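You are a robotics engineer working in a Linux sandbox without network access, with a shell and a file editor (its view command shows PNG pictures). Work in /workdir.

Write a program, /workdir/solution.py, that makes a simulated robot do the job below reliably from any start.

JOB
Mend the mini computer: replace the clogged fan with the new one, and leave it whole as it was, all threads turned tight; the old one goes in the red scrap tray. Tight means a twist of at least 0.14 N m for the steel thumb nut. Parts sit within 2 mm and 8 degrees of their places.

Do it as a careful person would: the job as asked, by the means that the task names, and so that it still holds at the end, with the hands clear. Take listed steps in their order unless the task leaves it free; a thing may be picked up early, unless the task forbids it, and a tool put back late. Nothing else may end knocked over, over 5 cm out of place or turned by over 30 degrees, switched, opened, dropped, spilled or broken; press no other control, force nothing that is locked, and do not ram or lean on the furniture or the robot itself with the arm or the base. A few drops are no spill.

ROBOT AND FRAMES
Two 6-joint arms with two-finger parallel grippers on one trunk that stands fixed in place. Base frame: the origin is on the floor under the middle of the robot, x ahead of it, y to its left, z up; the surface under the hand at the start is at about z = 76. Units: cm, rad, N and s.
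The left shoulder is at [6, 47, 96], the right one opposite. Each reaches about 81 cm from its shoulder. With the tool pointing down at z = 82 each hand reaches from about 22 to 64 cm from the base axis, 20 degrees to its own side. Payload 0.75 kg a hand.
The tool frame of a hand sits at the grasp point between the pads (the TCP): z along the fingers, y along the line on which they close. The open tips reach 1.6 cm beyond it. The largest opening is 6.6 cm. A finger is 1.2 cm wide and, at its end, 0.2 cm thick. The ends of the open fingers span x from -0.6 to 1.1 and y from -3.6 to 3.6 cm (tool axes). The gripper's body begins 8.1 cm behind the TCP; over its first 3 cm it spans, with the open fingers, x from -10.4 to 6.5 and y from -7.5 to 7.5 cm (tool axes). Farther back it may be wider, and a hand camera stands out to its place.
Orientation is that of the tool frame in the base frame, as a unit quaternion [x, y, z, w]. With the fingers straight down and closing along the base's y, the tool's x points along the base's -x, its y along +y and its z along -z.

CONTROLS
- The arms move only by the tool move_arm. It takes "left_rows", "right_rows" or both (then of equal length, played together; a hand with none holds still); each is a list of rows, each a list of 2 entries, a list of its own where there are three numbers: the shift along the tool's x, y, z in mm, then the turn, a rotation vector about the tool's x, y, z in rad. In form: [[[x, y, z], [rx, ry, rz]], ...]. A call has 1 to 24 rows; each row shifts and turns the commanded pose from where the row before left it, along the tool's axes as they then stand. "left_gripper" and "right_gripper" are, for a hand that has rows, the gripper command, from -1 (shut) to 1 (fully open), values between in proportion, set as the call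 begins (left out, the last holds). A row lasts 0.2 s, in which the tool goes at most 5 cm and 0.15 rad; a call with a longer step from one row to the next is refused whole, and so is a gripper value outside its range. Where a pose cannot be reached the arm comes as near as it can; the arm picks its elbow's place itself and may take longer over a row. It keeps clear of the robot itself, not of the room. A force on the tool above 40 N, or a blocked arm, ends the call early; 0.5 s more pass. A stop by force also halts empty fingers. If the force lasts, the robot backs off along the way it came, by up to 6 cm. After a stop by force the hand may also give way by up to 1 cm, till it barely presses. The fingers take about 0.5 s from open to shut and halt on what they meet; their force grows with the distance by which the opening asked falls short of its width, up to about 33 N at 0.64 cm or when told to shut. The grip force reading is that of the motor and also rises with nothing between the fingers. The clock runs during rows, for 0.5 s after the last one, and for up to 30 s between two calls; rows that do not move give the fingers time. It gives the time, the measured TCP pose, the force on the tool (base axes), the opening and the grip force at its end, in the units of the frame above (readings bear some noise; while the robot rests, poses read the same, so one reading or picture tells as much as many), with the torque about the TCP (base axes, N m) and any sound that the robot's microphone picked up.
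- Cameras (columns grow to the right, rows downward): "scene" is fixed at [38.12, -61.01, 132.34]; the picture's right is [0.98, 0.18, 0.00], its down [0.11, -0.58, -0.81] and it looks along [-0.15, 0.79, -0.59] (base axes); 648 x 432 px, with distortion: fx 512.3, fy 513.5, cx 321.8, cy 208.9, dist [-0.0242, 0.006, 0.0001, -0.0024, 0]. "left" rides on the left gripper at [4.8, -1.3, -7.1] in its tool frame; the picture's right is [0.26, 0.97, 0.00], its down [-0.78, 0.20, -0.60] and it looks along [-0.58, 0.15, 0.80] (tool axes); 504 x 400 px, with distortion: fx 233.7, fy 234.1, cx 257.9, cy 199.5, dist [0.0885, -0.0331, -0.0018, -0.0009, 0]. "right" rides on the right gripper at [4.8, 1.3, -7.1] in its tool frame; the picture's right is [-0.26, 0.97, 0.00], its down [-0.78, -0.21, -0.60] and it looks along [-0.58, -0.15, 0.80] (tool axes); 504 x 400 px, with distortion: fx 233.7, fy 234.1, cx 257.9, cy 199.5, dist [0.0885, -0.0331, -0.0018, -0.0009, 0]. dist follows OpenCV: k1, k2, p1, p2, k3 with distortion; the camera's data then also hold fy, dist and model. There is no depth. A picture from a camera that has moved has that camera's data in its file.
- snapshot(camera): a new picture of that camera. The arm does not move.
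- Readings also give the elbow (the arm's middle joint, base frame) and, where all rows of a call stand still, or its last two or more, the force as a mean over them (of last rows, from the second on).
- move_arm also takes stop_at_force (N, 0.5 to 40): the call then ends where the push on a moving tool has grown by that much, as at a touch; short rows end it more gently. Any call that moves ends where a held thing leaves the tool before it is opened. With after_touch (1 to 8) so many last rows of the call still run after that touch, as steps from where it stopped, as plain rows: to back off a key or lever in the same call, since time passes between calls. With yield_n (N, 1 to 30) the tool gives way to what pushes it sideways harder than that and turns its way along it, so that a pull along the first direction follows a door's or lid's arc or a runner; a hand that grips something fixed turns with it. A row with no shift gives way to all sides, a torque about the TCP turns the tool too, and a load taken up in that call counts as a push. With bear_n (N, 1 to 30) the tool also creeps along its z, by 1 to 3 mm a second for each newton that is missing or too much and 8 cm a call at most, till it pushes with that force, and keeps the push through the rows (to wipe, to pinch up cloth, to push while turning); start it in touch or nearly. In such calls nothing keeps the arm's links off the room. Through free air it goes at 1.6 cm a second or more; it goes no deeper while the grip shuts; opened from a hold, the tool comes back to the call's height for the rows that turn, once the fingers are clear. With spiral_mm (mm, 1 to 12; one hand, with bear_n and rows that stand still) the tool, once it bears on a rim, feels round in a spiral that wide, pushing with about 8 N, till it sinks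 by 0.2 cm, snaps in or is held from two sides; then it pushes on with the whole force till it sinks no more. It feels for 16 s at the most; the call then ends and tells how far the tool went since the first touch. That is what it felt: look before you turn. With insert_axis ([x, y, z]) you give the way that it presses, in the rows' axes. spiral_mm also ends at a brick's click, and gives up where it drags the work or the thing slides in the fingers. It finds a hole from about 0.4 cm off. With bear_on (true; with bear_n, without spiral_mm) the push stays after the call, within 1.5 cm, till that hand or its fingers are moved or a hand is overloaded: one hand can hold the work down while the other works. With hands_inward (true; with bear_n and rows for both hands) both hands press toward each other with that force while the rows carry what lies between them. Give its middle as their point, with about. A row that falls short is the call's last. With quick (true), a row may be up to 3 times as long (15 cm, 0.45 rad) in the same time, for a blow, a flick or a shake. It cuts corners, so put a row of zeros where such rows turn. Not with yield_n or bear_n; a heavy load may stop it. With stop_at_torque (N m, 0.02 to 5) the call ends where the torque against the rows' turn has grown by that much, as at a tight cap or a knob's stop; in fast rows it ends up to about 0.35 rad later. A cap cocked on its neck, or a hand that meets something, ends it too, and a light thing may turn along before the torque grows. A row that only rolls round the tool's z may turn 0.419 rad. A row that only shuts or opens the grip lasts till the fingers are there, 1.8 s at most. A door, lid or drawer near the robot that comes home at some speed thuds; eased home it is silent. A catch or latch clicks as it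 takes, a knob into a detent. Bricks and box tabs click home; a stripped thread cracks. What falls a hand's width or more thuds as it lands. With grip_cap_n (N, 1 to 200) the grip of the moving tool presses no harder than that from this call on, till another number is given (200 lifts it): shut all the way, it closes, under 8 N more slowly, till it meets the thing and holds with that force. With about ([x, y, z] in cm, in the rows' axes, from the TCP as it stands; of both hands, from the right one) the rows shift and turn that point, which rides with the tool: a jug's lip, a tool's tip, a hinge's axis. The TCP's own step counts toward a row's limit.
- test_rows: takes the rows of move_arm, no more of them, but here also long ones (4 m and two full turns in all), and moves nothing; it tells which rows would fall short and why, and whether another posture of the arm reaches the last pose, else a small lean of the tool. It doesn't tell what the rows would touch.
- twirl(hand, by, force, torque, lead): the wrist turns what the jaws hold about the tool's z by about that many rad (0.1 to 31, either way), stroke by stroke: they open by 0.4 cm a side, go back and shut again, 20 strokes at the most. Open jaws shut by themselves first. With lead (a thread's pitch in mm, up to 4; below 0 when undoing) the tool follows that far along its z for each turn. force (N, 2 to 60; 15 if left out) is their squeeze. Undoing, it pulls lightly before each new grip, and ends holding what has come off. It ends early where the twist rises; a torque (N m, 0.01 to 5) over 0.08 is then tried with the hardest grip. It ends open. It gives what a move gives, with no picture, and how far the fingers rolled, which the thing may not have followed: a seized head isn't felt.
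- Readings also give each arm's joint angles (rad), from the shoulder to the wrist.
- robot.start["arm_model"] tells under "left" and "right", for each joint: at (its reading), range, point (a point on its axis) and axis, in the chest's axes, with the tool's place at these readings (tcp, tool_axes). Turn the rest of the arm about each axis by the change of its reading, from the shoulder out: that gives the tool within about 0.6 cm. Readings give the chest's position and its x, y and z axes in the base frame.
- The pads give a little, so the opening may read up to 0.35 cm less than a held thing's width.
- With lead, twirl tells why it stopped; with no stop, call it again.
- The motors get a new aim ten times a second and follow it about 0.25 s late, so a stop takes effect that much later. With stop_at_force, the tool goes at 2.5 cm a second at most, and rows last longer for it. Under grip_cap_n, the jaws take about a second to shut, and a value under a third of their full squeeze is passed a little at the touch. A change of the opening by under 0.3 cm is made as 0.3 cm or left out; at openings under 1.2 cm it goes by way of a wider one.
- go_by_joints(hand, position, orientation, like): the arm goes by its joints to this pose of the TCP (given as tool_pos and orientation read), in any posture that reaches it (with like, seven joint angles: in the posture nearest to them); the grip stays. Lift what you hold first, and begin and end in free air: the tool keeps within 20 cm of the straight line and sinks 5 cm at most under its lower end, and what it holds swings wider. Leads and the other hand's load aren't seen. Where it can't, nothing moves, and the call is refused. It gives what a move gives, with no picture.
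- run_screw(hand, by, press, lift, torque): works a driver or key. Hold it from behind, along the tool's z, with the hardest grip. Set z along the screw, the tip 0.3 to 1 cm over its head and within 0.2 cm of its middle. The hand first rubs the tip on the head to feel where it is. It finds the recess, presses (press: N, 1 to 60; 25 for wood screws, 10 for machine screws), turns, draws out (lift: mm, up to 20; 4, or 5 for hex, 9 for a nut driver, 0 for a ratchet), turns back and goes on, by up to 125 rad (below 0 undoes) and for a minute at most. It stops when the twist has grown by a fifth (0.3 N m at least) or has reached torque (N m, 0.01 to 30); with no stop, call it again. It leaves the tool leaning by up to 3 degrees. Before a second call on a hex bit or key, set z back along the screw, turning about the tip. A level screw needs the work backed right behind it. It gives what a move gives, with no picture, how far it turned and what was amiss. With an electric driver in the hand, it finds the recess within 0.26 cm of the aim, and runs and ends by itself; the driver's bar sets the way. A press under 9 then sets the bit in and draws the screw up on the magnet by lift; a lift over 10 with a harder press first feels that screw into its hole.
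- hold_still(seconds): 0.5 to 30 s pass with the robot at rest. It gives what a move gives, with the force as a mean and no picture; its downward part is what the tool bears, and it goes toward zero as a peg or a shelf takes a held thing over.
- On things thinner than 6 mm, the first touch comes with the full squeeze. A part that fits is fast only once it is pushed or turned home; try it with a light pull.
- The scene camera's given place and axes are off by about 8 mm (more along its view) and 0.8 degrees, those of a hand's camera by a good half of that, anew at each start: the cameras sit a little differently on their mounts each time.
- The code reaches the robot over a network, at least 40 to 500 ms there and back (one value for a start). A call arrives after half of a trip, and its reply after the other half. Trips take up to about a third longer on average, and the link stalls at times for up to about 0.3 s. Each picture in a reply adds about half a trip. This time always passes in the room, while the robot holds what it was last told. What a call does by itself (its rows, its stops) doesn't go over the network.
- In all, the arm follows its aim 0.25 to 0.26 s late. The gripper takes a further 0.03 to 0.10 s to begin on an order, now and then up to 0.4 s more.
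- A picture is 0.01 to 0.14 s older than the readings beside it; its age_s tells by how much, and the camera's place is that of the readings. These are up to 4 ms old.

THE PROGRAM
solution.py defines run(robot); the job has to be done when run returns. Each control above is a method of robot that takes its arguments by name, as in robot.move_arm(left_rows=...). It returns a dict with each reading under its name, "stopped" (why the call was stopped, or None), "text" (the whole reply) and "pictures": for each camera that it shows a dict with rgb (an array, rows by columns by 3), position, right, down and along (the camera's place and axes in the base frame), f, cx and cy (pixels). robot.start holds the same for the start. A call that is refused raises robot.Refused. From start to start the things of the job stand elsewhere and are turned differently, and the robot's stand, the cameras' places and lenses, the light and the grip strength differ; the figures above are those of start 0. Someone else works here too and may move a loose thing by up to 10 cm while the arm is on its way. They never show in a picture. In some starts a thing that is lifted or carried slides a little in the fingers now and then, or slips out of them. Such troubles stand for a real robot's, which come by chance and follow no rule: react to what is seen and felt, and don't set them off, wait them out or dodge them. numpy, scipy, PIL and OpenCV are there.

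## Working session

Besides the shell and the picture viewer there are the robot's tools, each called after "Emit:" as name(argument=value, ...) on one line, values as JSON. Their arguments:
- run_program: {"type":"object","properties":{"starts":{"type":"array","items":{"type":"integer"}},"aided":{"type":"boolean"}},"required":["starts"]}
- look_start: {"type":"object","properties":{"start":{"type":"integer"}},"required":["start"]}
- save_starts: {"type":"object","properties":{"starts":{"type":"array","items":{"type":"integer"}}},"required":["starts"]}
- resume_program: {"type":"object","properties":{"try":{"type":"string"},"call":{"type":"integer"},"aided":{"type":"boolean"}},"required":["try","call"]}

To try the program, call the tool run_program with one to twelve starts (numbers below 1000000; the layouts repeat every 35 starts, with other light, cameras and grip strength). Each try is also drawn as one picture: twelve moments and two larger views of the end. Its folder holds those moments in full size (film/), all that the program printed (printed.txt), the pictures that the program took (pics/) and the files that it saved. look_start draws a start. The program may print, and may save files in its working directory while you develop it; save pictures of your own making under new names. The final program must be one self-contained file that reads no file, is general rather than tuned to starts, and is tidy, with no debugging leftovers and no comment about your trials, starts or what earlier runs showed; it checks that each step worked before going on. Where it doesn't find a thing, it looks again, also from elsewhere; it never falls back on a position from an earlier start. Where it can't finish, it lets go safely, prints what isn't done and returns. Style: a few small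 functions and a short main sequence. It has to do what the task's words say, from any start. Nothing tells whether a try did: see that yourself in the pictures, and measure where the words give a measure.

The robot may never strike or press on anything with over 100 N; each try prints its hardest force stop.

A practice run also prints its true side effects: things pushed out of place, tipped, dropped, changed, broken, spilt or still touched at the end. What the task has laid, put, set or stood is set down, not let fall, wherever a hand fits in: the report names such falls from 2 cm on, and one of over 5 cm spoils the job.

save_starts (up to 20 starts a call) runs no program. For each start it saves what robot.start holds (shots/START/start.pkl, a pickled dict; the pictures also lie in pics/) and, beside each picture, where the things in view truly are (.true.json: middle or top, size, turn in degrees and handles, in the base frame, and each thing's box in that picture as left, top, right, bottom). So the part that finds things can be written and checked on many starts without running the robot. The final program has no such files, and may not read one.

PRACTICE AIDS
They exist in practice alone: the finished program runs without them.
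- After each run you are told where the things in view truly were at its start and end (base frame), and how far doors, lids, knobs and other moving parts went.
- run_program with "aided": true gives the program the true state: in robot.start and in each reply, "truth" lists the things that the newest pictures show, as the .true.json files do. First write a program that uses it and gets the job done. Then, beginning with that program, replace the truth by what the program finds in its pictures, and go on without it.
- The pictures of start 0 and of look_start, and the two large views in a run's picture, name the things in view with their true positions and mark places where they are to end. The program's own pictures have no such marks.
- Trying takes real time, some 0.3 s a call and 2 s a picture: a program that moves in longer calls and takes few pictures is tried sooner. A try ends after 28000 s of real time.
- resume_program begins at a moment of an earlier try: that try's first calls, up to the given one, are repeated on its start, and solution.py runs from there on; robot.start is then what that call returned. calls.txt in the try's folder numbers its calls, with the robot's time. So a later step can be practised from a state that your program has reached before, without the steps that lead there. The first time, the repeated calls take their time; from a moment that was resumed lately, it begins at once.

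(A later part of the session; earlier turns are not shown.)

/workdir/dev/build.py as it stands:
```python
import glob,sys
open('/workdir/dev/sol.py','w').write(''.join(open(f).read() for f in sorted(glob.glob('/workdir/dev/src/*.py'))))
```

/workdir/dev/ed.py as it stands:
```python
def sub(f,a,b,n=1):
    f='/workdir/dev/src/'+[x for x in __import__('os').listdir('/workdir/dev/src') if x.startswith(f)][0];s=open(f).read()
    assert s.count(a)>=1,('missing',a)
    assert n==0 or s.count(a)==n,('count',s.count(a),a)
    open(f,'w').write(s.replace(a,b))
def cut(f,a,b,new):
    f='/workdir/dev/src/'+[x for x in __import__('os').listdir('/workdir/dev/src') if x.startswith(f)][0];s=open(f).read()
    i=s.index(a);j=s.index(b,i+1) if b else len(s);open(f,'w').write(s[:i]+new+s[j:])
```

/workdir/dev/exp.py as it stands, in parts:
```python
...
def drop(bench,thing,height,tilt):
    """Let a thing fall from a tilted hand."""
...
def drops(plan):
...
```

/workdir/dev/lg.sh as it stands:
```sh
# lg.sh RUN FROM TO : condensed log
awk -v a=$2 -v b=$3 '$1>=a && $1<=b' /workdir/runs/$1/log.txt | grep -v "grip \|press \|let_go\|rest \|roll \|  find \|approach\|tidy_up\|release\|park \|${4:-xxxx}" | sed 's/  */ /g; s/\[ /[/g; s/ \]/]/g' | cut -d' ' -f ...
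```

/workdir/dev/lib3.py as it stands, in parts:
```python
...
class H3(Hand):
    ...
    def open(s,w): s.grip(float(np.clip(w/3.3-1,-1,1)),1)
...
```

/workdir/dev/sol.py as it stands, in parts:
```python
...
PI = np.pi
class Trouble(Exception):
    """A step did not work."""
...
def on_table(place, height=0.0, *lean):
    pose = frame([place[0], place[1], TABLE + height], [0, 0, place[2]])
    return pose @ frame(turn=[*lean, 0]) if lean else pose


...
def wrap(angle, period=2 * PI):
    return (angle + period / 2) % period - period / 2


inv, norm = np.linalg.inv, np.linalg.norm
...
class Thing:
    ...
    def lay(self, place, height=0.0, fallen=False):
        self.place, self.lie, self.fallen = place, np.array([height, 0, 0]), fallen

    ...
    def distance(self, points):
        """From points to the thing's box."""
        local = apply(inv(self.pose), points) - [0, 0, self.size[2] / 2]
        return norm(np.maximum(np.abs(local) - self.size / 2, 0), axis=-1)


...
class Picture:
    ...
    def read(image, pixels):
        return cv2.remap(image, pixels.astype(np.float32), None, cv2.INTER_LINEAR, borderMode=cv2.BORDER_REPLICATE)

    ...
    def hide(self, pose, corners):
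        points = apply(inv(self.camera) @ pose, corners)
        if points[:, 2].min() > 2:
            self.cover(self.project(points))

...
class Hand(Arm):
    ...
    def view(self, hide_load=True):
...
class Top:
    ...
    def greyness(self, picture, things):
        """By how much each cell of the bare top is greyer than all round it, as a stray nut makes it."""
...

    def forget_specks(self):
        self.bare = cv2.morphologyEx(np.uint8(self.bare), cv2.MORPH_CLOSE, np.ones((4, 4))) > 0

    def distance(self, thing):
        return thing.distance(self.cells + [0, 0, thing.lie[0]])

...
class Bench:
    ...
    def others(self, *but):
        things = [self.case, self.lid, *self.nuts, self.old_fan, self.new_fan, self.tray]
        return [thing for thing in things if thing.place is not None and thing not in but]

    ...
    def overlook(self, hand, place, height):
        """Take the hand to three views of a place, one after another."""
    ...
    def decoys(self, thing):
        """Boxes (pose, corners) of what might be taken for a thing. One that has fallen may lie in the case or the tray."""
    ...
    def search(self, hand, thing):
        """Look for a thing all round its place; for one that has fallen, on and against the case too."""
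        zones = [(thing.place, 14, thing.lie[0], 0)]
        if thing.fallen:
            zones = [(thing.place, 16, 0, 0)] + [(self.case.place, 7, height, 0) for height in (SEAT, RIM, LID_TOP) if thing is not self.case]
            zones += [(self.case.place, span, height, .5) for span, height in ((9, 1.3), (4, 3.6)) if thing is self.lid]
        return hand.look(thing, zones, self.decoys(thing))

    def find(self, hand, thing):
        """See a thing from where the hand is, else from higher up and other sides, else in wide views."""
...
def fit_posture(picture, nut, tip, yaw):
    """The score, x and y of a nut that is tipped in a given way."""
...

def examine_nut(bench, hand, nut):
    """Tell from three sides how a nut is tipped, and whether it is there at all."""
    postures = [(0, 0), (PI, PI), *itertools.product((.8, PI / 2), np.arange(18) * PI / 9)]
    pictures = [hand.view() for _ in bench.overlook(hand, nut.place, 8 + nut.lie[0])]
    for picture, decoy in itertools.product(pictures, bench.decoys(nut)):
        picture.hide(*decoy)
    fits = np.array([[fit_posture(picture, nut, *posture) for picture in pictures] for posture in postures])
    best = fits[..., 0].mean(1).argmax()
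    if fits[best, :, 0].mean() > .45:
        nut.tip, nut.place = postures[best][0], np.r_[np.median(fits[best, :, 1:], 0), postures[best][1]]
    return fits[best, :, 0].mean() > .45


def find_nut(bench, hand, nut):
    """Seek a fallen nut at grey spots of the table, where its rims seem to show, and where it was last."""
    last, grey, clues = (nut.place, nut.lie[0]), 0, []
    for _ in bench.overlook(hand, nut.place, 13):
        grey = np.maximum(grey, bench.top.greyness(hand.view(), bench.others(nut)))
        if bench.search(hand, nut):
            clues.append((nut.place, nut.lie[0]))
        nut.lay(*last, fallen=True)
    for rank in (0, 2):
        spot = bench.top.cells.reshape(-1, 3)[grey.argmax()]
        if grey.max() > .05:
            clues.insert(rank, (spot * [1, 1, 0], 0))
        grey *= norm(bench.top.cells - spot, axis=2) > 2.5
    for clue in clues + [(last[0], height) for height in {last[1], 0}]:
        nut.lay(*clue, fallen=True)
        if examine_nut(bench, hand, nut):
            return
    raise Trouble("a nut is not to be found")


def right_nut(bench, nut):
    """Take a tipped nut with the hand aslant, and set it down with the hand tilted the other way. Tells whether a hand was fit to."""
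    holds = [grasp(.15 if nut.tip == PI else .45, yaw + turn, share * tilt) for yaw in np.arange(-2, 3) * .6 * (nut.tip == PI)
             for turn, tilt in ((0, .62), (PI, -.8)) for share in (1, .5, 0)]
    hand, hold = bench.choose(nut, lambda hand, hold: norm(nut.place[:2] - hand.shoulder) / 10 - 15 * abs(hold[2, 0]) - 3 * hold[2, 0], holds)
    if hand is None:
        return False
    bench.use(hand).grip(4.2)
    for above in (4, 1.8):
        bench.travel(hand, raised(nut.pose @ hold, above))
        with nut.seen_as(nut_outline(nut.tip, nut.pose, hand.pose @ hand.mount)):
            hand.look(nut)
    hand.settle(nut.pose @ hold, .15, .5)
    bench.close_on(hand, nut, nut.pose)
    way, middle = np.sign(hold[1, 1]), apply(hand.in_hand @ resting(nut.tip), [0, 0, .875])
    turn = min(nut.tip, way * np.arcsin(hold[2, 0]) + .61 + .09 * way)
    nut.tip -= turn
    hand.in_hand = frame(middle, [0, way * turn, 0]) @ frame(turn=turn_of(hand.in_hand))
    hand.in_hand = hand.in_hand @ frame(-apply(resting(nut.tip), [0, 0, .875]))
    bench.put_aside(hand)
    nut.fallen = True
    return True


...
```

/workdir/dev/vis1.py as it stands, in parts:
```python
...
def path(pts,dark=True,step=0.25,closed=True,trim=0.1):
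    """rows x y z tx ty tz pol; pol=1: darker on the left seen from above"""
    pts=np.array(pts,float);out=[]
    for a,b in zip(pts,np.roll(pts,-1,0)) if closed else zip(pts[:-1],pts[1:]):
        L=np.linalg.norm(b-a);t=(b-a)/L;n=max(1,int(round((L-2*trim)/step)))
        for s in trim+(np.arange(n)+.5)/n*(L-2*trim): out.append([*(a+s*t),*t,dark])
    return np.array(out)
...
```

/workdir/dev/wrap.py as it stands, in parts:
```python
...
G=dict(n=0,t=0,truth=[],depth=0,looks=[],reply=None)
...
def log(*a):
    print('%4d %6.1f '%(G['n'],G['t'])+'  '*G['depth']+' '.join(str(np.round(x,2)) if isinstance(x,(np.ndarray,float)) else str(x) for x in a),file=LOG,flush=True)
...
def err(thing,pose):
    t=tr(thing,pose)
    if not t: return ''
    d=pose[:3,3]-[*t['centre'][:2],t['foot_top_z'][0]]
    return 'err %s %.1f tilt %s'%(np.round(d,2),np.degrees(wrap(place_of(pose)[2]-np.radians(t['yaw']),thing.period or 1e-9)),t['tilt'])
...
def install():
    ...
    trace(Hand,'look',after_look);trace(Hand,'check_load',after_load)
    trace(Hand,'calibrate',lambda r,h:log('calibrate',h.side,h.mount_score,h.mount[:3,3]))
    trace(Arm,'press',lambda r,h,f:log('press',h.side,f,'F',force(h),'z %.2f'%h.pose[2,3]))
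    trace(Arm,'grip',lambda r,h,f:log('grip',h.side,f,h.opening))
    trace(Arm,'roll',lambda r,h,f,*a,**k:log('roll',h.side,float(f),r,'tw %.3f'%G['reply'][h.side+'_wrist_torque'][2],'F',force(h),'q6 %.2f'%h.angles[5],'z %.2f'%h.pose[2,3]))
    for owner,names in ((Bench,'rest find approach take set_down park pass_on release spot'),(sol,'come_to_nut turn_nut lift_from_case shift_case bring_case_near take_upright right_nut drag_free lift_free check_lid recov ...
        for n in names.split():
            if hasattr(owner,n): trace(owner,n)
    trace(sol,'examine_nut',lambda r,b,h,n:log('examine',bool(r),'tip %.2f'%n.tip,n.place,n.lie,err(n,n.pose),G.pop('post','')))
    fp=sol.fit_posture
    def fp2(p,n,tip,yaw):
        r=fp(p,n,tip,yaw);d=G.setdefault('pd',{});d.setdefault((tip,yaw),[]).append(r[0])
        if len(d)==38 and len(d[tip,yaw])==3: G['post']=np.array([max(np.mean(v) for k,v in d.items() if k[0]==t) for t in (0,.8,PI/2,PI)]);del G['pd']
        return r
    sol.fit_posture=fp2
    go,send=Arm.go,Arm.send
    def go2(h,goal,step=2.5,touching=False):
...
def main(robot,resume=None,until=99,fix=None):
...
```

```bash
cd /workdir/dev; cat exp.py; cat dry.py | head -80
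```

```text
import wrap as W,sol,pickle,glob
from sol import *
from wrap import G,log
def which(robot,runs,step):
    """The checkpoint whose arm state is that of robot.start."""
    def d(r):
        b,_=pickle.load(open('/workdir/runs/%s/ck/%d.pkl'%(r,step),'rb'))
        return sum(norm(h.angles-np.array(robot.start[h.side+'_joint angles'])[JOINTS]) for h in b.hands)
    return min(runs,key=d)
def marks(run):
    return {int(a):int(b) for a,b in (x.split(':') for x in open('/workdir/runs/%s/printed.txt'%run).read().split('cpu')[-1].split()[1:])}
def drop(bench,thing,height,tilt):
    """Let a thing fall from a tilted hand."""
    hand=bench.worker;take_upright(bench,thing)
    places,costs=bench.free_places(thing,lambda p:norm(p[:,:2]-[42,hand.sign*15],axis=1))
    place=bench.best_place(hand,thing,inv(hand.in_hand),places,costs)[1]
    pose=on_table(place,height)@inv(hand.in_hand);bench.travel(hand,pose)
    for t in (tilt,-tilt,tilt/2):
        if hand.reaches(pose@frame(turn=[0,t,0])): hand.go(pose@frame(turn=[0,t,0]));break
    hand.grip(6.6);hand.view();log('DROPPED',W.tr(thing,on_table(place)))
    thing.lay(place,fallen=True);hand.load=None
def drops(plan):
    todo=list(plan)
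    def dropping(bench):
        if not G.get('renewed'): W.renew(bench);G['renewed']=1
        while todo:
            i,h,t=todo.pop(0);drop(bench,bench.nuts[i],h,t);let_go(bench);sol.tidy_up(bench)
            bench.worker.view();print('after',W.tr(bench.nuts[i],bench.nuts[i].pose))
        raise SystemExit
    return dropping
def tips(plan):
    """Tip a nut on purpose (1: onto its side, 2: upside down), then recover."""
    todo=list(plan)
    def tipping(bench):
        if not G.get('renewed'): W.renew(bench);G['renewed']=1
        while todo:
            i,times=todo.pop(0);nut=bench.nuts[i]
            nut.tip=PI;nut.fallen=True;print(sol.right_nut(bench,nut))
            if times==2:
                hand=bench.nearest_hand(nut);hand.grip(6.6);sol.find_nut(bench,hand,nut);nut.place[2]+=PI;nut.tip=PI/2;sol.right_nut(bench,nut)
            bench.worker.view();print('TIPPED',times,W.tr(nut,nut.pose));log('TIPPED',W.tr(nut,nut.pose))
            nut.tip=0;nut.fallen=True;sol.tidy_up(bench)
            bench.worker.view();print('after',W.tr(nut,nut.pose))
        raise SystemExit
    return tipping
def rel(bench,nut):
    c=W.tr(bench.case,bench.case.pose);n=W.tr(nut,bench.case.pose@frame(nut.seat))
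    return np.nan if not(c and n) else (n['yaw']-c['yaw']+180)%360-180
def probe(bench):
    """Loosen each nut and tighten it slowly: the twist against the true angle."""
    hand=bench.worker;out=[]
    for nut in bench.nuts:
        come_to_nut(bench,nut);hand.view();y0=rel(bench,nut)
        turn_nut(bench,nut,.9,15,.5,.1);regrip(bench,nut,-1.4);hand.press(16);rows=[]
        for i in range(14):
            hand.roll(-.09,.1);tw=G['reply'][hand.side+'_wrist_torque'][2];hand.view();rows.append(((rel(bench,nut)-y0+180)%360-180,tw))
            if i>3 and tw-np.median([r[1] for r in rows[:3]])<-.22: break
        log('PROBE',' '.join('%.0f:%.2f'%r for r in rows));hand.grip(3.6);hand.settle(raised(hand.pose,4),.5,1)
"""Kinematic dry run of the planner on a layout: perfect arms, perfect sight."""
import sys,traceback
from dbg import *
import sol
def build(s,seed=0,verbose=False):
    rng=np.random.default_rng(s+100*seed)
    def t(n):
        for cam in ('scene','left','right'):
            x=true(s,cam,n)
            if x: return np.r_[x['centre'][:2],np.radians(x['yaw'])]
    D=on_table(t('empty white reel'))@inv(on_table((53.5,-9.5,np.radians(-70))))
    clutter=[]
    for n,pl,size in (('reel',(53.5,-9.5,0),(5,5,2.4)),('mug',(63,-17,0),(7.8,7.8,9.5)),('handle',(60.3,-21.7,1.05),(4,1.5,8)),('scale',(71,3,0),(22,17,2.1)),('iron',(66.1,34.4,0),(6,18,4.9)),('holder',(59.5,46.5,0),(6,8,1.7)),('stain',(58,18,0),(4,5,0)),('bottle',(77,-18,0),(7,7,21))):
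        c=Thing(n,None,size,PI);c.place=place_of(D@on_table(pl));clutter.append(c)
    class R:
        start=start(s)
        class Refused(Exception):pass
    b=Bench(R());b.truth=dict(case=t('mini computer case'),tray=t('red scrap tray'));b.truth['new fan']=t('new fan');b.notes=[];b.hits={};b.clutter=clutter
    loc=apply(inv(D),b.top.cells);bare=(loc[...,0]>30.5)&(loc[...,1]>-24.5)
    for c in clutter: bare&=b.top.distance(c)>.5
    b.top.bare=bare
    def send(h,rows,aim,**o):
        k=o.get(h.side+'_gripper')
        if k is not None: h.opening=(k+1)*3.3 if k>-1 else b.want
        a0=h.angles.copy();h.aim=aim.copy();h.angles=h.wanted.copy();h.heard+='snap';b.calls=getattr(b,'calls',0)+1
        return bool(o.get('stop_at_torque')) and rows[0][1][2]>0 and b.nut.undone<5.7
    def route(h,goal,step=2.5):
        r=Arm.route(h,goal,step)
        for q in r:
            P=h.forward(q);m,rad=h.spheres(P,h.opening)
            pts=apply(P@h.in_hand,h.load.corners()) if h.load else m[:0]
            for c in clutter+b.others():
                if c.size[2]==0: continue
                d=(c.distance(m)-rad)[0 if c in clutter else 4:].min()
                if len(pts) and c in clutter: d=min(d,c.distance(pts).min()-.01)
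                if d<0: b.hits[b.step,h.side,c.name]=min(round(d,1),b.hits.get((b.step,h.side,c.name),0))
            o=h.partner;m2,r2=o.spheres(o.pose,o.opening);d=(norm(m[:,None]-m2,axis=2)-rad[:,None]-r2).min()
            if d<-.5: b.hits[b.step,'hands']=min(round(d,1),b.hits.get((b.step,'hands'),0))
            if norm(apply(P,[0,0,-20])[:2])<21: b.hits[b.step,'trunk']=1
        return r
    for h in b.hands:
        h.send=functools.partial(send,h);h.route=functools.partial(route,h);h.mount_score=1;h.push=0;h.view=lambda *a,**k:None
        h.look=lambda *a,**k:True;h.left_behind=lambda *a:True
        def load(h=h): return h.pose@h.in_hand
        h.check_load=load
    b.top.survey=lambda *a:None;b.scene=lambda:[b.rest(h) for h in b.hands] and None
    def spot(thing): thing.lay(b.truth[thing.name]);return True
    b.spot=spot;b.want=1.93
    f=b.close_on
    def close_on(h,th,pose):
        b.want=th.size[1]-.12;f(h,th,pose);b.want=1.93
    b.close_on=close_on
    g=b.set_down
    def set_down(h,place,*a):
        n=h.load.name;g(h,place,*a);b.notes.append('%s:%s(%d,%d)'%(h.side[0],n,*place[:2]))
        if n=='lid' and all(x.place is not None for x in b.nuts): b.notes.append('GAP%.0f'%min(norm(np.linspace(b.case.place[:2],place[:2],9)-x.place[:2],axis=1).min() for x in b.nuts))
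    b.set_down=set_down
    rg=sol.regrip
    def wander(end,sign):
        a=sign*rng.uniform(0,.4);P=b.case.pose@frame([-end*2,0,0])@frame(rng.normal(0,.3,3)*[1,1,0],[0,0,a])@frame([end*2,0,0]);b.case.place=np.r_[place_of(P)[:2],b.case.place[2]+a]
    b.wander=wander
    return b
def dry(s,seed=0):
    b=build(s,seed)
    orig=sol.attempt
    def attempt(bench,step,*a):
        b.step=step.__name__;b.nut=a and a[0];r=orig(bench,step,*a)
        if b.step=='take_off_nut': b.wander(np.sign(a[0].seat[0]),1)
        if b.step=='screw_on_nut': b.wander(np.sign(a[0].seat[0]),-1)
        return r
    sol.attempt=attempt;B=sol.Bench;sol.Bench=lambda r:b;sol.print=lambda *a:b.notes.append('!'+' '.join(a)[:70])
    pp=sol.plan_pull
    def plan(bench):
        r=pp(bench);b.notes.append('pull%.1f/%.1f'%(r[0][2,0],r[1][2,0]));return r
    sol.plan_pull=plan
    try: sol.run(b.robot)
    except Exception as e: b.notes.append('CRASH '+b.step+' '+repr(e)+str(traceback.extract_tb(e.__traceback__)[-1].lineno))
    sol.attempt=orig;sol.Bench=B;sol.plan_pull=pp
    return '%d %s %s %s'%(s,b.worker and b.worker.side[0],' '.join(b.notes),b.hits or '')
if __name__=='__main__':
```

```bash
cd /workdir/dev; cat > /tmp/e.py <<'EOF'
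import sys; sys.path.insert(0,'/workdir/dev')
from ed import *
cut('h','def examine_nut(','def right_nut(','''def examine_nut(bench, hand, nut):
    """Tell from three sides how a nut is tipped. Gives a score, lowered amid clutter or if the views disagree, the tip, the place and the height."""
    postures = [(0, 0), (PI, PI), *itertools.product((.8, PI / 2), np.arange(18) * PI / 9)]
    pictures = [hand.view() for _ in bench.overlook(hand, nut.place, 8 + nut.lie[0])]
    for picture, decoy in itertools.product(pictures, bench.decoys(nut)):
        picture.hide(*decoy)
    fits = np.array([[fit_posture(picture, nut, *posture) for picture in pictures] for posture in postures])
    best = fits[..., 0].mean(1).argmax()
    (tip, yaw), scores, spots = postures[best], fits[best, :, 0], fits[best, :, 1:]
    place = np.r_[np.median(spots, 0), yaw]
    clutter = bench.top.bare_share(place, 2.5) < .4 and min(other.distance(on_table(place)[:3, 3]) for other in bench.others(nut)) > 1
    return scores.mean() - .06 * norm(spots.std(0)) - .15 * clutter, tip, place, nut.lie[0]


def nut_clues(bench, hand, nut):
    """Places and heights at which a fallen nut may lie: where its rims seem to show, at grey spots of the table, and where it was last."""
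    last, grey, clues = (nut.place, nut.lie[0]), 0, []
    for _ in bench.overlook(hand, nut.place, 13):
        grey = np.maximum(grey, bench.top.greyness(hand.view(), bench.others(nut)))
        if bench.search(hand, nut):
            clues.append((nut.place, nut.lie[0]))
        nut.lay(*last, fallen=True)
    for rank in (1, 3):
        spot = bench.top.cells.reshape(-1, 3)[grey.argmax()]
        if grey.max() > .05:
            clues.insert(rank, (spot * [1, 1, 0], 0))
        grey *= norm(bench.top.cells - spot, axis=2) > 2.5
    return clues + [(last[0], height) for height in {last[1], 0}]


def find_nut(bench, hand, nut):
    """Examine the clues till one is clear, round where the nut was last and else round the case. The best match counts."""
    last = nut.place, nut.lie[0]
    for origin in (last, (bench.case.place, 0)):
        nut.lay(*origin, fallen=True)
        finds = []
        for clue in nut_clues(bench, hand, nut):
            nut.lay(*clue, fallen=True)
            finds.append(examine_nut(bench, hand, nut))
            if finds[-1][0] > .58:
                break
        score, tip, place, height = max(finds, key=lambda find: find[0])
        if score > .48:
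            nut.tip = tip
            return nut.lay(place, height, fallen=True)
    nut.lay(*last, fallen=True)
    raise Trouble("a nut is not to be found")


''')
sub('f','''    def forget_specks(self):''','''    def bare_share(self, place, radius):
        return self.bare[norm(self.cells[..., :2] - place[:2], axis=2) < radius].sum() * (self.CELL / radius) ** 2 / PI

    def forget_specks(self):''')
s=open('wrap.py').read()
s=s.replace("""lambda r,b,h,n:log('examine',bool(r),'tip %.2f'%n.tip,n.place,n.lie,err(n,n.pose),G.pop('post',''))""","""lambda r,b,h,n:log('examine','%.2f'%r[0],'tip %.2f'%r[1],r[2],float(r[3]),err(n,on_table(r[2],r[3])),G.pop('post',''))""")
open('wrap.py','w').write(s)
s=open('exp.py').read()
s=s.replace("def drop(bench,thing,height,tilt):","def drop(bench,thing,height,tilt,at=(42,15)):").replace("norm(p[:,:2]-[42,hand.sign*15],axis=1)","norm(p[:,:2]-[at[0],hand.sign*at[1]],axis=1)")
s=s.replace("i,h,t=todo.pop(0);drop(bench,bench.nuts[i],h,t)","i,*a=todo.pop(0);drop(bench,bench.nuts[i],*a)")
open('exp.py','w').write(s)
EOF
python /tmp/e.py; python build.py
cat > ../solution.py <<'EOF'
import sys
sys.path.insert(0,'/workdir/dev')
import wrap,exp,sol
def run(robot):
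    sol.take_off_nut=exp.drops([(0,2,0,(42,24)),(0,4,.5,(42,24)),(0,5,.7,(44,28)),(0,3,.8,(40,18)),(0,5,.3,(46,30))])
    wrap.main(robot,resume=('062_start91',2))
EOF
```

```text
(no output)
```

Emit:
resume_program(try="062_start91", call=160, aided=true)

```text
start 91: the program ran to its end; ended at 279 s after 5 calls; force stops 0; side effects: none; picture: runs/063_start91/film.png
truly, at the start (base frame, cm): mini computer case middle [34.1, 0.9, 78.1], turned -78.0 degrees; vented lid middle [34.1, 0.9, 78.9], turned -78.0 degrees; new fan middle [34.3, -10.3, 76.5], turned 111.0 degrees; steel thumb nut middle [33.2, 5.6, 80.0], turned -78.0 degrees; steel thumb nut middle [35.1, -3.8, 80.0], turned -78.0 degrees; red scrap tray top [47.0, 6.7, 76.4], turned 34.0 degrees; empty white reel middle [48.5, -14.5, 77.2], turned -70.0 degrees; red scrap tray middle [47.0, 6.7, 77.1], turned 34.0 degrees; mug middle [58.0, -22.0, 80.7], turned -120.0 degrees; kitchen scale tare button middle [57.4, -7.5, 77.9], slid to -0.0 (shut 0.0, open 0.2); soldering iron middle [61.1, 29.4, 79.9], turned -90.0 degrees; lid middle [72.0, -23.0, 97.0], turned -70.0 degrees; soldering iron rest middle [61.0, 31.0, 78.3], turned -90.0 degrees
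truly, at the end (base frame, cm): mini computer case middle [34.0, 0.7, 78.1], turned -75.0 degrees; vented lid middle [34.0, 0.7, 78.9], turned -75.0 degrees; new fan middle [34.3, -10.3, 76.5], turned 111.0 degrees; steel thumb nut middle [32.8, 5.4, 80.0], turned -75.0 degrees; steel thumb nut middle [46.5, 18.9, 76.6], turned -174.0 degrees; red scrap tray top [47.0, 6.7, 76.4], turned 34.0 degrees; empty white reel middle [48.5, -14.5, 77.2], turned -70.0 degrees; green practice board middle [54.5, 41.5, 77.4], turned -90.0 degrees; steel board holder middle [54.5, 41.5, 76.7], turned -90.0 degrees; red scrap tray middle [47.0, 6.7, 77.1], turned 34.0 degrees; mug middle [58.0, -22.0, 80.7], turned -120.0 degrees; soldering iron middle [61.1, 29.4, 79.9], turned -90.0 degrees; soldering iron rest middle [61.0, 31.0, 78.3], turned -90.0 degrees; kitchen scale tare button middle [57.4, -7.5, 77.9], slid to -0.0 (shut 0.0, open 0.2)
truly, parts that move: kitchen scale tare button slides from 0 (shut) to 2 (open) mm: -0 at the start, -0 to -0 on the way, -0 at the end; spray head slides from 0 (shut) to 5 (open) mm: -0 at the start, -0 to -0 on the way, -0 at the end; soldering switch slides from 0 (shut) to 12 (open) mm: 0 at the start, 0 to 0 on the way, 0 at the end
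160 dropping: drops.<locals>.dropping() takes 1 positional argument but 2 were given
CRASH Traceback (most recent call last):
  File "/workdir/dev/sol.py", line 1581, in attempt
    step(bench, *arguments)
    ~~~~^^^^^^^^^^^^^^^^^^^
TypeError: drops.<locals>.dropping() takes 1 positional argument but 2 were given

163 dropping: drops.<locals>.dropping() takes 1 positional argument but 2 were given
CRASH Traceback (most recent call last):
  File "/workdir/dev/sol.py", line 1581, in attempt
    step(bench, *arguments)
    ~~~~^^^^^^^^^^^^^^^^^^^
TypeError: drops.<locals>.dropping() takes 1 positional argument but 2 were given

163 dropping: drops.<locals>.dropping() takes 1 positional argument but 2 were given
CRASH Traceback (most recent call last):
  File "/workdir/dev/sol.py", line 1581, in attempt
    step(bench, *arguments)
    ~~~~^^^^^^^^^^^^^^^^^^^
TypeError: drops.<locals>.dropping() takes 1 positional argument but 2 were given

163 dropping: drops.<locals>.dropping() takes 1 positional argument but 2 were given
CRASH Traceback (most recent call last):
  File "/workdir/dev/sol.py", line 1581, in attempt
    step(bench, *arguments)
    ~~~~^^^^^^^^^^^^^^^^^^^
TypeError: drops.<locals>.dropping() takes 1 positional argument but 2 were given

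163 dropping: drops.<locals>.dropping() takes 1 positional argument but 2 were given
CRASH Traceback (most recent call last):
  File "/workdir/dev/sol.py", line 1581, in attempt
    step(bench, *arguments)
    ~~~~^^^^^^^^^^^^^^^^^^^
TypeError: drops.<locals>.dropping() takes 1 positional argument but 2 were given

163 dropping: drops.<locals>.dropping() takes 1 positional argument but 2 were given
CRASH Traceback (most recent call last):
  File "/workdir/dev/sol.py", line 1581, in attempt
    step(bench, *arguments)
    ~~~~^^^^^^^^^^^^^^^^^^^
TypeError: drops.<locals>.dropping() takes 1 positional argument but 2 were given

163 dropping: drops.<locals>.dropping() takes 1 positional argument but 2 were given
CRASH Traceback (most recent call last):
  File "/workdir/dev/sol.py", line 1581, in attempt
    step(bench, *arguments)
    ~~~~^^^^^^^^^^^^^^^^^^^
TypeError: drops.<locals>.dropping() takes 1 positional argument but 2 were given

163 Not done: dropping, take off lid, scrap old fan, fit new fan, put on lid, screw on nut, screw on nut, put case back
calls 165 t 278.8 cpu 0 2:160 3:163 4:163
```

```bash
cd /workdir/dev; sed -i 's/def dropping(bench):/def dropping(bench,*_):/' exp.py; grep -n "def dropping" exp.py; cat ../solution.py; grep -n "def find_nut\|def nut_clues\|def bare_share\|def on_seat" sol.py
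```

```text
24:    def dropping(bench,*_):
import sys
sys.path.insert(0,'/workdir/dev')
import wrap,exp,sol
def run(robot):
    sol.take_off_nut=exp.drops([(0,2,0,(42,24)),(0,4,.5,(42,24)),(0,5,.7,(44,28)),(0,3,.8,(40,18)),(0,5,.3,(46,30))])
    wrap.main(robot,resume=('062_start91',2))
667:    def bare_share(self, place, radius):
1438:def nut_clues(bench, hand, nut):
1454:def find_nut(bench, hand, nut):
1530:def on_seat(bench, part):
```

Emit:
resume_program(try="062_start91", call=160, aided=true)

```text
start 91: the program ran to its end; ended at 8264 s after 3891 calls; force stops 3, the hardest at 57 N; side effects: none; picture: runs/064_start91/film.png
truly, at the start (base frame, cm): mini computer case middle [34.1, 0.9, 78.1], turned -78.0 degrees; vented lid middle [34.1, 0.9, 78.9], turned -78.0 degrees; new fan middle [34.3, -10.3, 76.5], turned 111.0 degrees; steel thumb nut middle [33.2, 5.6, 80.0], turned -78.0 degrees; steel thumb nut middle [35.1, -3.8, 80.0], turned -78.0 degrees; red scrap tray top [47.0, 6.7, 76.4], turned 34.0 degrees; empty white reel middle [48.5, -14.5, 77.2], turned -70.0 degrees; red scrap tray middle [47.0, 6.7, 77.1], turned 34.0 degrees; mug middle [58.0, -22.0, 80.7], turned -120.0 degrees; kitchen scale tare button middle [57.4, -7.5, 77.9], slid to -0.0 (shut 0.0, open 0.2); soldering iron middle [61.1, 29.4, 79.9], turned -90.0 degrees; lid middle [72.0, -23.0, 97.0], turned -70.0 degrees; soldering iron rest middle [61.0, 31.0, 78.3], turned -90.0 degrees
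truly, at the end (base frame, cm): 
truly, parts that move: kitchen scale tare button slides from 0 (shut) to 2 (open) mm: -0 at the start, -0 to -0 on the way, -0 at the end; top desk drawer slides from 0 (shut) to 360 (open) mm: 0 at the start, 0 to 0 on the way, 0 at the end; second bay contact spring slides from 0 (shut) to 2 (open) mm: -0 at the start, -0 to -0 on the way, -0 at the end; first bay contact spring slides from 0 (shut) to 2 (open) mm: -0 at the start, -0 to -0 on the way, -0 at the end; soldering switch slides from 0 (shut) to 12 (open) mm: 0 at the start, 0 to 0 on the way, 0 at the end
after {'name': 'steel thumb nut', 'centre': [42.5, 24.0, 76.6], 'size': [2.1, 2.1, 1.3], 'yaw': -175.0, 'tilt': 0, 'foot_top_z': [76.0, 77.3]}
after {'name': 'steel thumb nut', 'centre': [46.3, 17.4, 76.6], 'size': [2.1, 2.1, 1.3], 'yaw': 5.0, 'tilt': 0, 'foot_top_z': [76.0, 77.3]}
670 dropping: the nut does not come to lie right
901 dropping: stopped in row 5 (left hand): the held thing left the tool; the commanded pose is now the measured one
1003 dropping: the fingers missed the nut
1071 dropping: the fingers missed the nut
1502 dropping: the nut does not come to lie right
1855 dropping: the nut does not come to lie right
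2207 dropping: the nut does not come to lie right
2207 Not done: dropping, take off lid, scrap old fan, fit new fan, put on lid, screw on nut, screw on nut, put case back
2558 tidy up: the nut does not come to lie right
2767 tidy up: stopped in row 1 (left hand): the force on the tool passed its limit at 40 N (the readings are from after the stop); the commanded pose is now the measured one
3128 tidy up: the nut does not come to lie right
3523 tidy up: the nut does not come to lie right
3909 tidy up: the nut does not come to lie right
4015 tidy up: stopped in row 1 (left hand): the force on the tool passed its limit at 50 N (the readings are from after the stop); the commanded pose is now the measured one
4046 tidy up: stopped in row 1 (left hand): the force on the tool passed its limit at 57 N (the readings are from after the stop); the commanded pose is now the measured one
calls 4051 t 8263.8 cpu 630 2:160 3:2207 4:4046 5:4049
```

```bash
cd /workdir/dev; grep "DROPPED\|examine\|PRINT\|right_nut\|drag_free\|lift_free" ../runs/064_start91/log.txt | sed 's/  */ /g' | cut -c1-190 | head -70
```

```text
 176 286.9 DROPPED {'name': 'steel thumb nut', 'centre': [42.5, 24.0, 76.6], 'size': [2.1, 2.1, 1.3], 'yaw': -175.0, 'tilt': 0, 'foot_top_z': [76.0, 77.3]}
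 200 337.1 examine 0.71 tip 0.00 [41.97 24.01 0. ] 0.01 err [-0.53 0.01 0.01] -0.0 tilt 0 [0.72 0.39 0.4 0.52]
 213 355.6 DROPPED {'name': 'steel thumb nut', 'centre': [46.4, 22.6, 77.0], 'size': [2.1, 2.1, 1.3], 'yaw': -49.0, 'tilt': 90, 'foot_top_z': [75.6, 78.5]}
 235 404.8 examine 0.31 tip 1.57 [34.27 3.81 1.75] 1.39 err [ 1.47 -1.59 -1.91] -0.0 tilt 0 [0.3 0.3 0.39 0.33]
 243 428.5 examine 0.27 tip 1.57 [52.56 40.33 3.14] 0.0 err [ 6.16 17.73 0.4 ] 0.0 tilt 90 [0.34 0.4 0.46 0.38]
 250 448.1 examine 0.60 tip 1.57 [46.07 22.71 0.7 ] 0.0 err [-0.33 0.11 0.4 ] 0.0 tilt 90 [0.31 0.37 0.61 0.37]
 250 448.1 right_nut nut
 283 514.1 examine 0.75 tip 0.00 [45.72 17.17 0. ] -0.06 err [-0.58 -0.23 -0.06] 0.0 tilt 0 [0.76 0.42 0.39 0.55]
 297 533.2 DROPPED {'name': 'steel thumb nut', 'centre': [48.6, 29.3, 76.6], 'size': [2.1, 2.1, 1.3], 'yaw': -142.0, 'tilt': 180, 'foot_top_z': [76.0, 77.3]}
 319 584.4 examine 0.69 tip 3.14 [48.28 29.17 3.14] -0.04 err [-0.32 -0.13 -0.04] 0.0 tilt 180 [0.65 0.44 0.48 0.71]
 319 584.4 right_nut nut
 352 653.2 examine 0.72 tip 3.14 [45.89 17.27 3.14] -0.1 err [-0.51 -0.23 -0.1 ] -0.0 tilt 180 [0.62 0.44 0.5 0.73]
 352 653.2 right_nut nut
 387 723.4 examine 0.70 tip 3.14 [42.7 22.92 3.14] -0.05 err [-0.3 -0.28 -0.05] 0.0 tilt 180 [0.63 0.44 0.51 0.71]
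 387 723.4 right_nut nut
 425 798.5 examine 0.71 tip 3.14 [35.49 25.76 3.14] -0.1 err [-0.31 -0.34 -0.1 ] -0.0 tilt 180 [0.66 0.43 0.49 0.72]
 425 798.5 right_nut nut
 461 869.3 examine 0.74 tip 3.14 [46.04 15.35 3.14] -0.02 err [-0.36 -0.25 -0.02] -0.0 tilt 180 [0.63 0.41 0.48 0.75]
 461 869.3 right_nut nut
 497 949.5 examine 0.81 tip 3.14 [29.42 22.98 3.14] -0.11 err [-0.28 -0.22 -0.11] -0.0 tilt 180 [0.71 0.44 0.54 0.82]
 497 949.5 right_nut nut
 537 1028.8 examine 0.71 tip 3.14 [42.99 -2.51 3.14] -0.2 err [ 0.59 0.09 -0.2 ] 0.0 tilt 180 [0.64 0.45 0.49 0.72]
 537 1028.8 right_nut nut
 575 1109.7 examine 0.75 tip 3.14 [44.11 -6.95 3.14] -0.12 err [ 0.61 0.05 -0.12] -0.0 tilt 180 [0.63 0.48 0.51 0.75]
 575 1109.7 right_nut nut
 614 1189.2 examine 0.70 tip 3.14 [44.26 -4.06 3.14] -0.11 err [ 0.66 0.34 -0.11] -0.0 tilt 180 [0.66 0.48 0.52 0.71]
 614 1189.2 right_nut nut
 652 1266.7 examine 0.65 tip 3.14 [44.4 -9.99 3.14] -0.12 err [ 0.5 0.21 -0.12] 0.0 tilt 180 [0.64 0.44 0.49 0.67]
 652 1266.7 right_nut nut
 670 1301.6 PRINT dropping: the nut does not come to lie right
 691 1346.7 examine 0.66 tip 3.14 [44.01 -6.79 3.14] -0.14 err [ 0.41 0.41 -0.14] 0.0 tilt 180 [0.66 0.49 0.53 0.67]
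 691 1346.7 right_nut nut
 730 1427.0 examine 0.73 tip 3.14 [44.71 -3.96 3.14] -0.09 err [ 0.61 0.24 -0.09] -0.0 tilt 180 [0.64 0.42 0.5 0.73]
 730 1427.0 right_nut nut
 767 1505.5 examine 0.62 tip 3.14 [ 45.98 -21.72 3.14] -0.17 err [ 0.68 -0.12 -0.17] -0.0 tilt 180 [0.5 0.42 0.5 0.63]
 767 1505.5 right_nut nut
 806 1584.5 examine 0.72 tip 3.14 [41.14 -7.5 3.14] -0.04 err [ 0.44 0.1 -0.04] 0.0 tilt 180 [0.56 0.44 0.51 0.73]
 806 1584.5 right_nut nut
 846 1663.5 examine 0.67 tip 3.14 [45.41 -3.46 3.14] -0.09 err [ 0.81 -0.16 -0.09] 0.0 tilt 180 [0.64 0.41 0.5 0.68]
 846 1663.5 right_nut nut
 886 1743.1 examine 0.68 tip 3.14 [42.67 0.28 3.14] -0.09 err [ 0.67 -0.02 -0.09] 0.0 tilt 180 [0.63 0.43 0.45 0.69]
 886 1743.1 right_nut nut
 901 1775.3 PRINT dropping: stopped in row 5 (left hand): the held thing left the tool; the commanded pose is now the measured one
 923 1824.4 examine 0.14 tip 1.57 [57.14 -4.14 4.89] -0.01 err [11.94 -4.24 0.49] 0.0 tilt 59 [0.1 0.12 0.2 0.16]
 930 1843.8 examine 0.46 tip 0.80 [44.55 -0.16 3.14] 0.0 err [-0.65 -0.26 0.5 ] -0.0 tilt 59 [0.37 0.48 0.45 0.36]
 937 1863.1 examine 0.35 tip 1.57 [34.52 6.25 4.89] 0.0 err [ 1.72 0.85 -3.3 ] 0.0 tilt 0 [0.23 0.29 0.36 0.28]
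 944 1882.6 examine 0.46 tip 0.80 [44.65 -0.22 3.14] 0.0 err [-0.55 -0.32 0.5 ] -0.0 tilt 59 [0.37 0.47 0.46 0.37]
 961 1924.1 examine 0.51 tip 1.57 [32.42 -9.45 3.49] 0.0 err [ -0.38 -14.85 -3.3 ] -0.0 tilt 0 [0.43 0.43 0.56 0.41]
 968 1944.0 examine 0.47 tip 0.80 [44.51 -0.2 3.14] 0.0 err [-0.69 -0.3 0.5 ] -0.0 tilt 59 [0.37 0.48 0.44 0.39]
 975 1963.4 examine 0.45 tip 0.80 [44.39 -0.16 3.14] 0.0 err [-0.81 -0.26 0.5 ] -0.0 tilt 59 [0.37 0.46 0.45 0.37]
 982 1983.1 examine 0.53 tip 1.57 [32.52 -9.42 3.49] 0.02 err [ -0.28 -14.82 -3.28] -0.0 tilt 0 [0.39 0.4 0.58 0.4 ]
 989 2002.7 examine 0.35 tip 1.57 [34.3 -0.42 1.75] 0.0 err [ 1.5 -5.82 -3.3 ] -0.0 tilt 0 [0.3 0.29 0.44 0.32]
 989 2002.7 right_nut nut
1003 2039.0 PRINT dropping: the fingers missed the nut
1025 2089.2 examine 0.51 tip 0.80 [45.45 -0.19 3.14] 0.04 err [ 0.25 -0.29 0.54] -0.0 tilt 59 [0.43 0.51 0.47 0.38]
1032 2109.3 examine 0.31 tip 1.57 [ 24.86 -25.64 3.14] 0.0 err [ -7.94 -31.04 -3.3 ] -0.0 tilt 0 [0.23 0.24 0.34 0.28]
1039 2129.0 examine 0.48 tip 1.57 [35.79 2.21 4.89] 1.39 err [ 2.99 -3.19 -1.91] 0.0 tilt 0 [0.3 0.41 0.53 0.42]
1046 2148.7 examine 0.30 tip 1.57 [38.64 -3.3 1.75] 0.0 err [-6.56 -3.4 0.5 ] -0.0 tilt 59 [0.24 0.28 0.36 0.29]
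1053 2168.1 examine 0.45 tip 1.57 [33.5 -8.37 1.75] 0.02 err [ 0.7 -13.77 -3.28] -0.0 tilt 0 [0.38 0.45 0.48 0.41]
1060 2187.8 examine 0.48 tip 1.57 [33.48 -8.51 1.75] 0.0 err [ 0.68 -13.91 -3.3 ] -0.0 tilt 0 [0.37 0.46 0.51 0.42]
1060 2187.8 right_nut nut
1071 2211.4 PRINT dropping: the fingers missed the nut
1095 2261.6 examine 0.30 tip 1.57 [58.24 -3.35 0. ] -0.01 err [15.74 -2.65 -0.01] -0.0 tilt 0 [0.24 0.24 0.33 0.25]
1102 2281.5 examine 0.76 tip 0.00 [43.01 -0.94 0. ] 0.0 err [ 0.51 -0.24 0. ] -0.0 tilt 0 [0.76 0.43 0.42 0.42]
1102 2281.5 lift_free nut
1148 2359.9 DROPPED {'name': 'steel thumb nut', 'centre': [45.3, 16.8, 76.6], 'size': [2.1, 2.1, 1.3], 'yaw': 56.0, 'tilt': 180, 'foot_top_z': [76.0, 77.3]}
1170 2410.1 examine 0.69 tip 3.14 [44.73 16.3 3.14] -0.14 err [-0.57 -0.5 -0.14] 0.0 tilt 180 [0.58 0.42 0.51 0.7 ]
1170 2410.1 right_nut nut
1205 2480.7 examine 0.72 tip 3.14 [40.86 27.74 3.14] -0.03 err [-0.44 -0.26 -0.03] 0.0 tilt 180 [0.63 0.44 0.49 0.72]
1205 2480.7 right_nut nut
```

View /workdir/runs/064_start91/film.png

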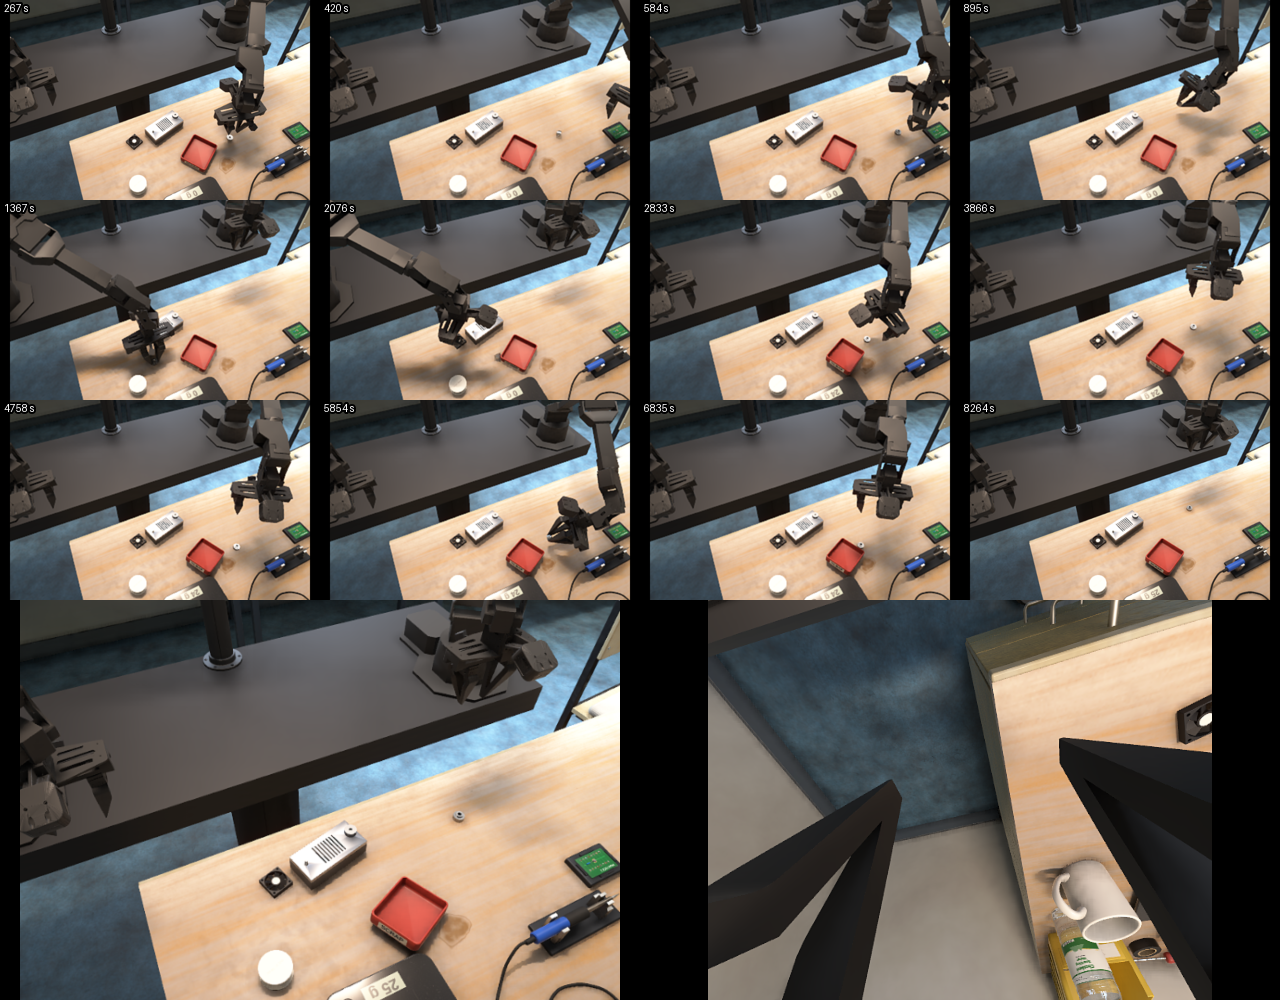

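```bash
cd /workdir/dev; sh lg.sh 064_start91 319 425 "zzz" 170; sed -n '/^def right_nut/,/^def drag_free/p' src_047/h_job.py
```

```text
319 examine 0.69 tip 3.14 [48.28 29.17 3.14] -0.04 err [-0.32 -0.13 -0.04] 0.0 tilt 180 [0.65 0.44 0.48 0.71]
319 right_nut nut
322 look left nut True s 0.58 n 118 [48.16 29.18 3.14] [-0.01 -0.01 -0.01] err [-0.44 -0.12 -0.01] 0.0 tilt 180 tool [0.99 0.04 5.35]
324 look left nut False s 0.38 n 119 [48.16 29.18 3.14] [-0.01 -0.01 -0.01] err [-0.44 -0.12 -0.01] 0.0 tilt 180 tool [0.75 0.05 3.75]
329 set_down left [46. 18. 4.19]
334 recover nut
335 find_nut left nut
338 look left nut True s 0.78 n 57 [46.01 17.4 -2.1] [-0.1 -0.03 -0.] err [-0.39 -0.1 -0.1] -0.0 tilt 180 tool [-0.9 -3.14 15.23]
341 look left nut True s 0.82 n 56 [45.88 17.23 -2.1] [-0.02 0.01 -0.03] err [-0.52 -0.27 -0.02] 0.0 tilt 180 tool [2.34 1.02 14.59]
345 look left nut True s 0.73 n 57 [46.05 17.35 -2.1] [0.08 -0.03 0.] err [-0.35 -0.15 0.08] -0.0 tilt 180 tool [-2.69 0.81 14.61]
352 examine 0.72 tip 3.14 [45.89 17.27 3.14] -0.1 err [-0.51 -0.23 -0.1] -0.0 tilt 180 [0.62 0.44 0.5 0.73]
352 right_nut nut
355 look left nut False s 0.36 n 118 [45.89 17.27 3.14] [-0.1 0. 0.] err [-0.51 -0.23 -0.1] -0.0 tilt 180 tool [1. 0.1 5.77]
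357 look left nut False s 0.26 n 118 [45.89 17.27 3.14] [-0.1 0. 0.] err [-0.51 -0.23 -0.1] -0.0 tilt 180 tool [0.99 -0.08 3.71]
364 set_down left [43. 23. 3.14]
369 recover nut
370 find_nut left nut
373 look left nut True s 0.80 n 56 [42.82 23.03 -3.14] [-0.05 -0.01 -0.01] err [-0.18 -0.17 -0.05] -0.0 tilt 180 tool [1.91 -1.57 15.75]
376 look left nut True s 0.80 n 56 [42.67 22.67 -3.14] [0.07 0.03 0.] err [-0.33 -0.53 0.07] 0.0 tilt 180 tool [0. 2.65 13.8]
380 look left nut True s 0.77 n 57 [42.87 22.84 -3.14] [0.01 -0.02 0.] err [-0.13 -0.36 0.01] -0.0 tilt 180 tool [-2.45 -1.77 14.52]
387 examine 0.70 tip 3.14 [42.7 22.92 3.14] -0.05 err [-0.3 -0.28 -0.05] 0.0 tilt 180 [0.63 0.44 0.51 0.71]
387 right_nut nut
390 look left nut False s 0.22 n 118 [42.7 22.92 3.14] [-0.05 0. 0.] err [-0.3 -0.28 -0.05] 0.0 tilt 180 tool [0.98 0.24 5.9]
392 look left nut False s 0.23 n 118 [42.7 22.92 3.14] [-0.05 0. 0.] err [-0.3 -0.28 -0.05] 0.0 tilt 180 tool [0.89 0.2 3.76]
402 set_down left [36. 26. 3.67]
407 recover nut
408 find_nut left nut
411 look left nut True s 0.81 n 56 [35.6 25.71 -2.62] [-0.1 -0.02 -0.01] err [-0.2 -0.39 -0.1] 0.0 tilt 180 tool [0.68 -2.58 15.28]
414 look left nut True s 0.80 n 57 [35.44 25.63 -2.62] [0.01 0.01 -0.01] err [-0.36 -0.47 0.01] 0.0 tilt 180 tool [0.99 2.19 14.14]
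418 look left nut True s 0.80 n 56 [35.7 25.76 -2.62] [0.08 -0.01 -0.] err [-0.1 -0.34 0.08] 0.0 tilt 180 tool [-3. -0.27 14.41]
425 examine 0.71 tip 3.14 [35.49 25.76 3.14] -0.1 err [-0.31 -0.34 -0.1] -0.0 tilt 180 [0.66 0.43 0.49 0.72]
425 right_nut nut
def right_nut(bench, nut):
    """Take a tipped nut with the hand aslant, and set it down with the hand tilted the other way. Tells whether a hand was fit to."""
    yaws = np.arange(8) * PI / 4 if nut.tip == PI else [0]
    holds = [grasp(.15 if nut.tip == PI else .45, yaw + turn, tilt) for yaw in yaws for turn, tilt in ((0, .62), (PI, -.8))]
    hand, hold = bench.choose(nut, lambda hand, hold: norm(nut.place[:2] - hand.shoulder) / 10 - 3 * hold[2, 0], holds)
    if hand is None:
        return False
    bench.use(hand).grip(4.2)
    for above in (4, 1.8):
        bench.travel(hand, raised(nut.pose @ hold, above))
        nut.edges = nut_outline(nut.tip, nut.pose, hand.pose @ hand.mount)
        hand.look(nut)
        nut.edges = NUT
    hand.settle(nut.pose @ hold, .15, .5)
    bench.close_on(hand, nut, nut.pose)
    turn, middle = min(nut.tip, 1.32), apply(hand.in_hand @ resting(nut.tip), [0, 0, .875])
    nut.tip -= turn
    hand.in_hand = frame(middle, [0, np.sign(hold[2, 0]) * turn, 0]) @ frame(turn=turn_of(hand.in_hand))
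    hand.in_hand = hand.in_hand @ frame(-apply(resting(nut.tip), [0, 0, .875]))
    bench.put_aside(hand)
    nut.fallen = True
    return True


def recover(bench, thing):
    """Find a thing that has fallen. Unless it lies flat on the table or back on its seat, put it so."""
    hand = bench.use(bench.nearest_hand(thing))
    hand.grip(6.6)
    thing.fallen = True
    if thing in bench.nuts:
        find_nut(bench, hand, thing)
    else:
        next(bench.overlook(hand, thing.place, 9))
        bench.find(hand, thing)
    flat = norm(thing.lie[1:]) < .12 and not thing.tip
    if flat and thing.seat and norm((apply(inv(bench.case.pose), thing.pose[:3, 3]) - thing.seat) * [1, 1, .4]) < .4:
        thing.lay(None)
    elif flat and thing.lie[0] < .8:
        thing.lay(thing.place, .4 * (bench.tray.distance(raised(thing.pose, .5)[:3, 3]) == 0))
    elif not (thing.tip and right_nut(bench, thing)):
        hand, hold = bench.choose(thing, lambda hand, hold: .5 * abs(hold[0, 3]), thing.spare_grasps)
        if hand is None:
            raise Trouble(f"the {thing.name} lies where no hand gets at it")
        top = apply(thing.pose, thing.corners()[::2])[:, 2].max() - TABLE
        bench.take(hand, thing, hold)
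        hand.go(on_table(place_of(hand.pose @ hand.in_hand), top) @ inv(hand.in_hand), .3, touching=True)
        bench.put_aside(hand)


def tidy_up(bench):
    """Put aside what is still held, and see to what has fallen."""
    for hand in bench.hands:
        if hand.load:
            bench.put_aside(bench.use(hand))
    for _ in range(6):
        astray = [thing for thing in bench.others() if thing.fallen or thing.tip]
        if not astray:
            return
        recover(bench, astray[0])
    raise Trouble(f"the {astray[0].name} does not come to lie right")


def attempt(bench, step, *arguments):
    """Do a step, starting it again after trouble. Tells whether it worked."""
    for tries in range(7):
        try:
            if tries:
                let_go(bench)
                tidy_up(bench)
            step(bench, *arguments)
            return True
        except (Trouble, bench.robot.Refused) as trouble:
            print(f"{step.__name__.replace('_', ' ')}: {trouble}")
    return False


def withdraw(bench):
    for hand in bench.hands:
        bench.rest(hand)


def run(robot):
    bench = Bench(robot)
    first, second = bench.nuts
    steps = [(look_round,), (take_off_nut, first), (take_off_nut, second), (take_off_lid,), (scrap_old_fan,),
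             (fit_new_fan,), (put_on_lid,), (screw_on_nut, first), (screw_on_nut, second), (put_case_back,)]
    while steps and attempt(bench, *steps[0]):
        del steps[0]
    if steps:
        print("Not done:", ", ".join(step[0].__name__.replace("_", " ") for step in steps))
        attempt(bench, let_go)
    attempt(bench, withdraw)
```

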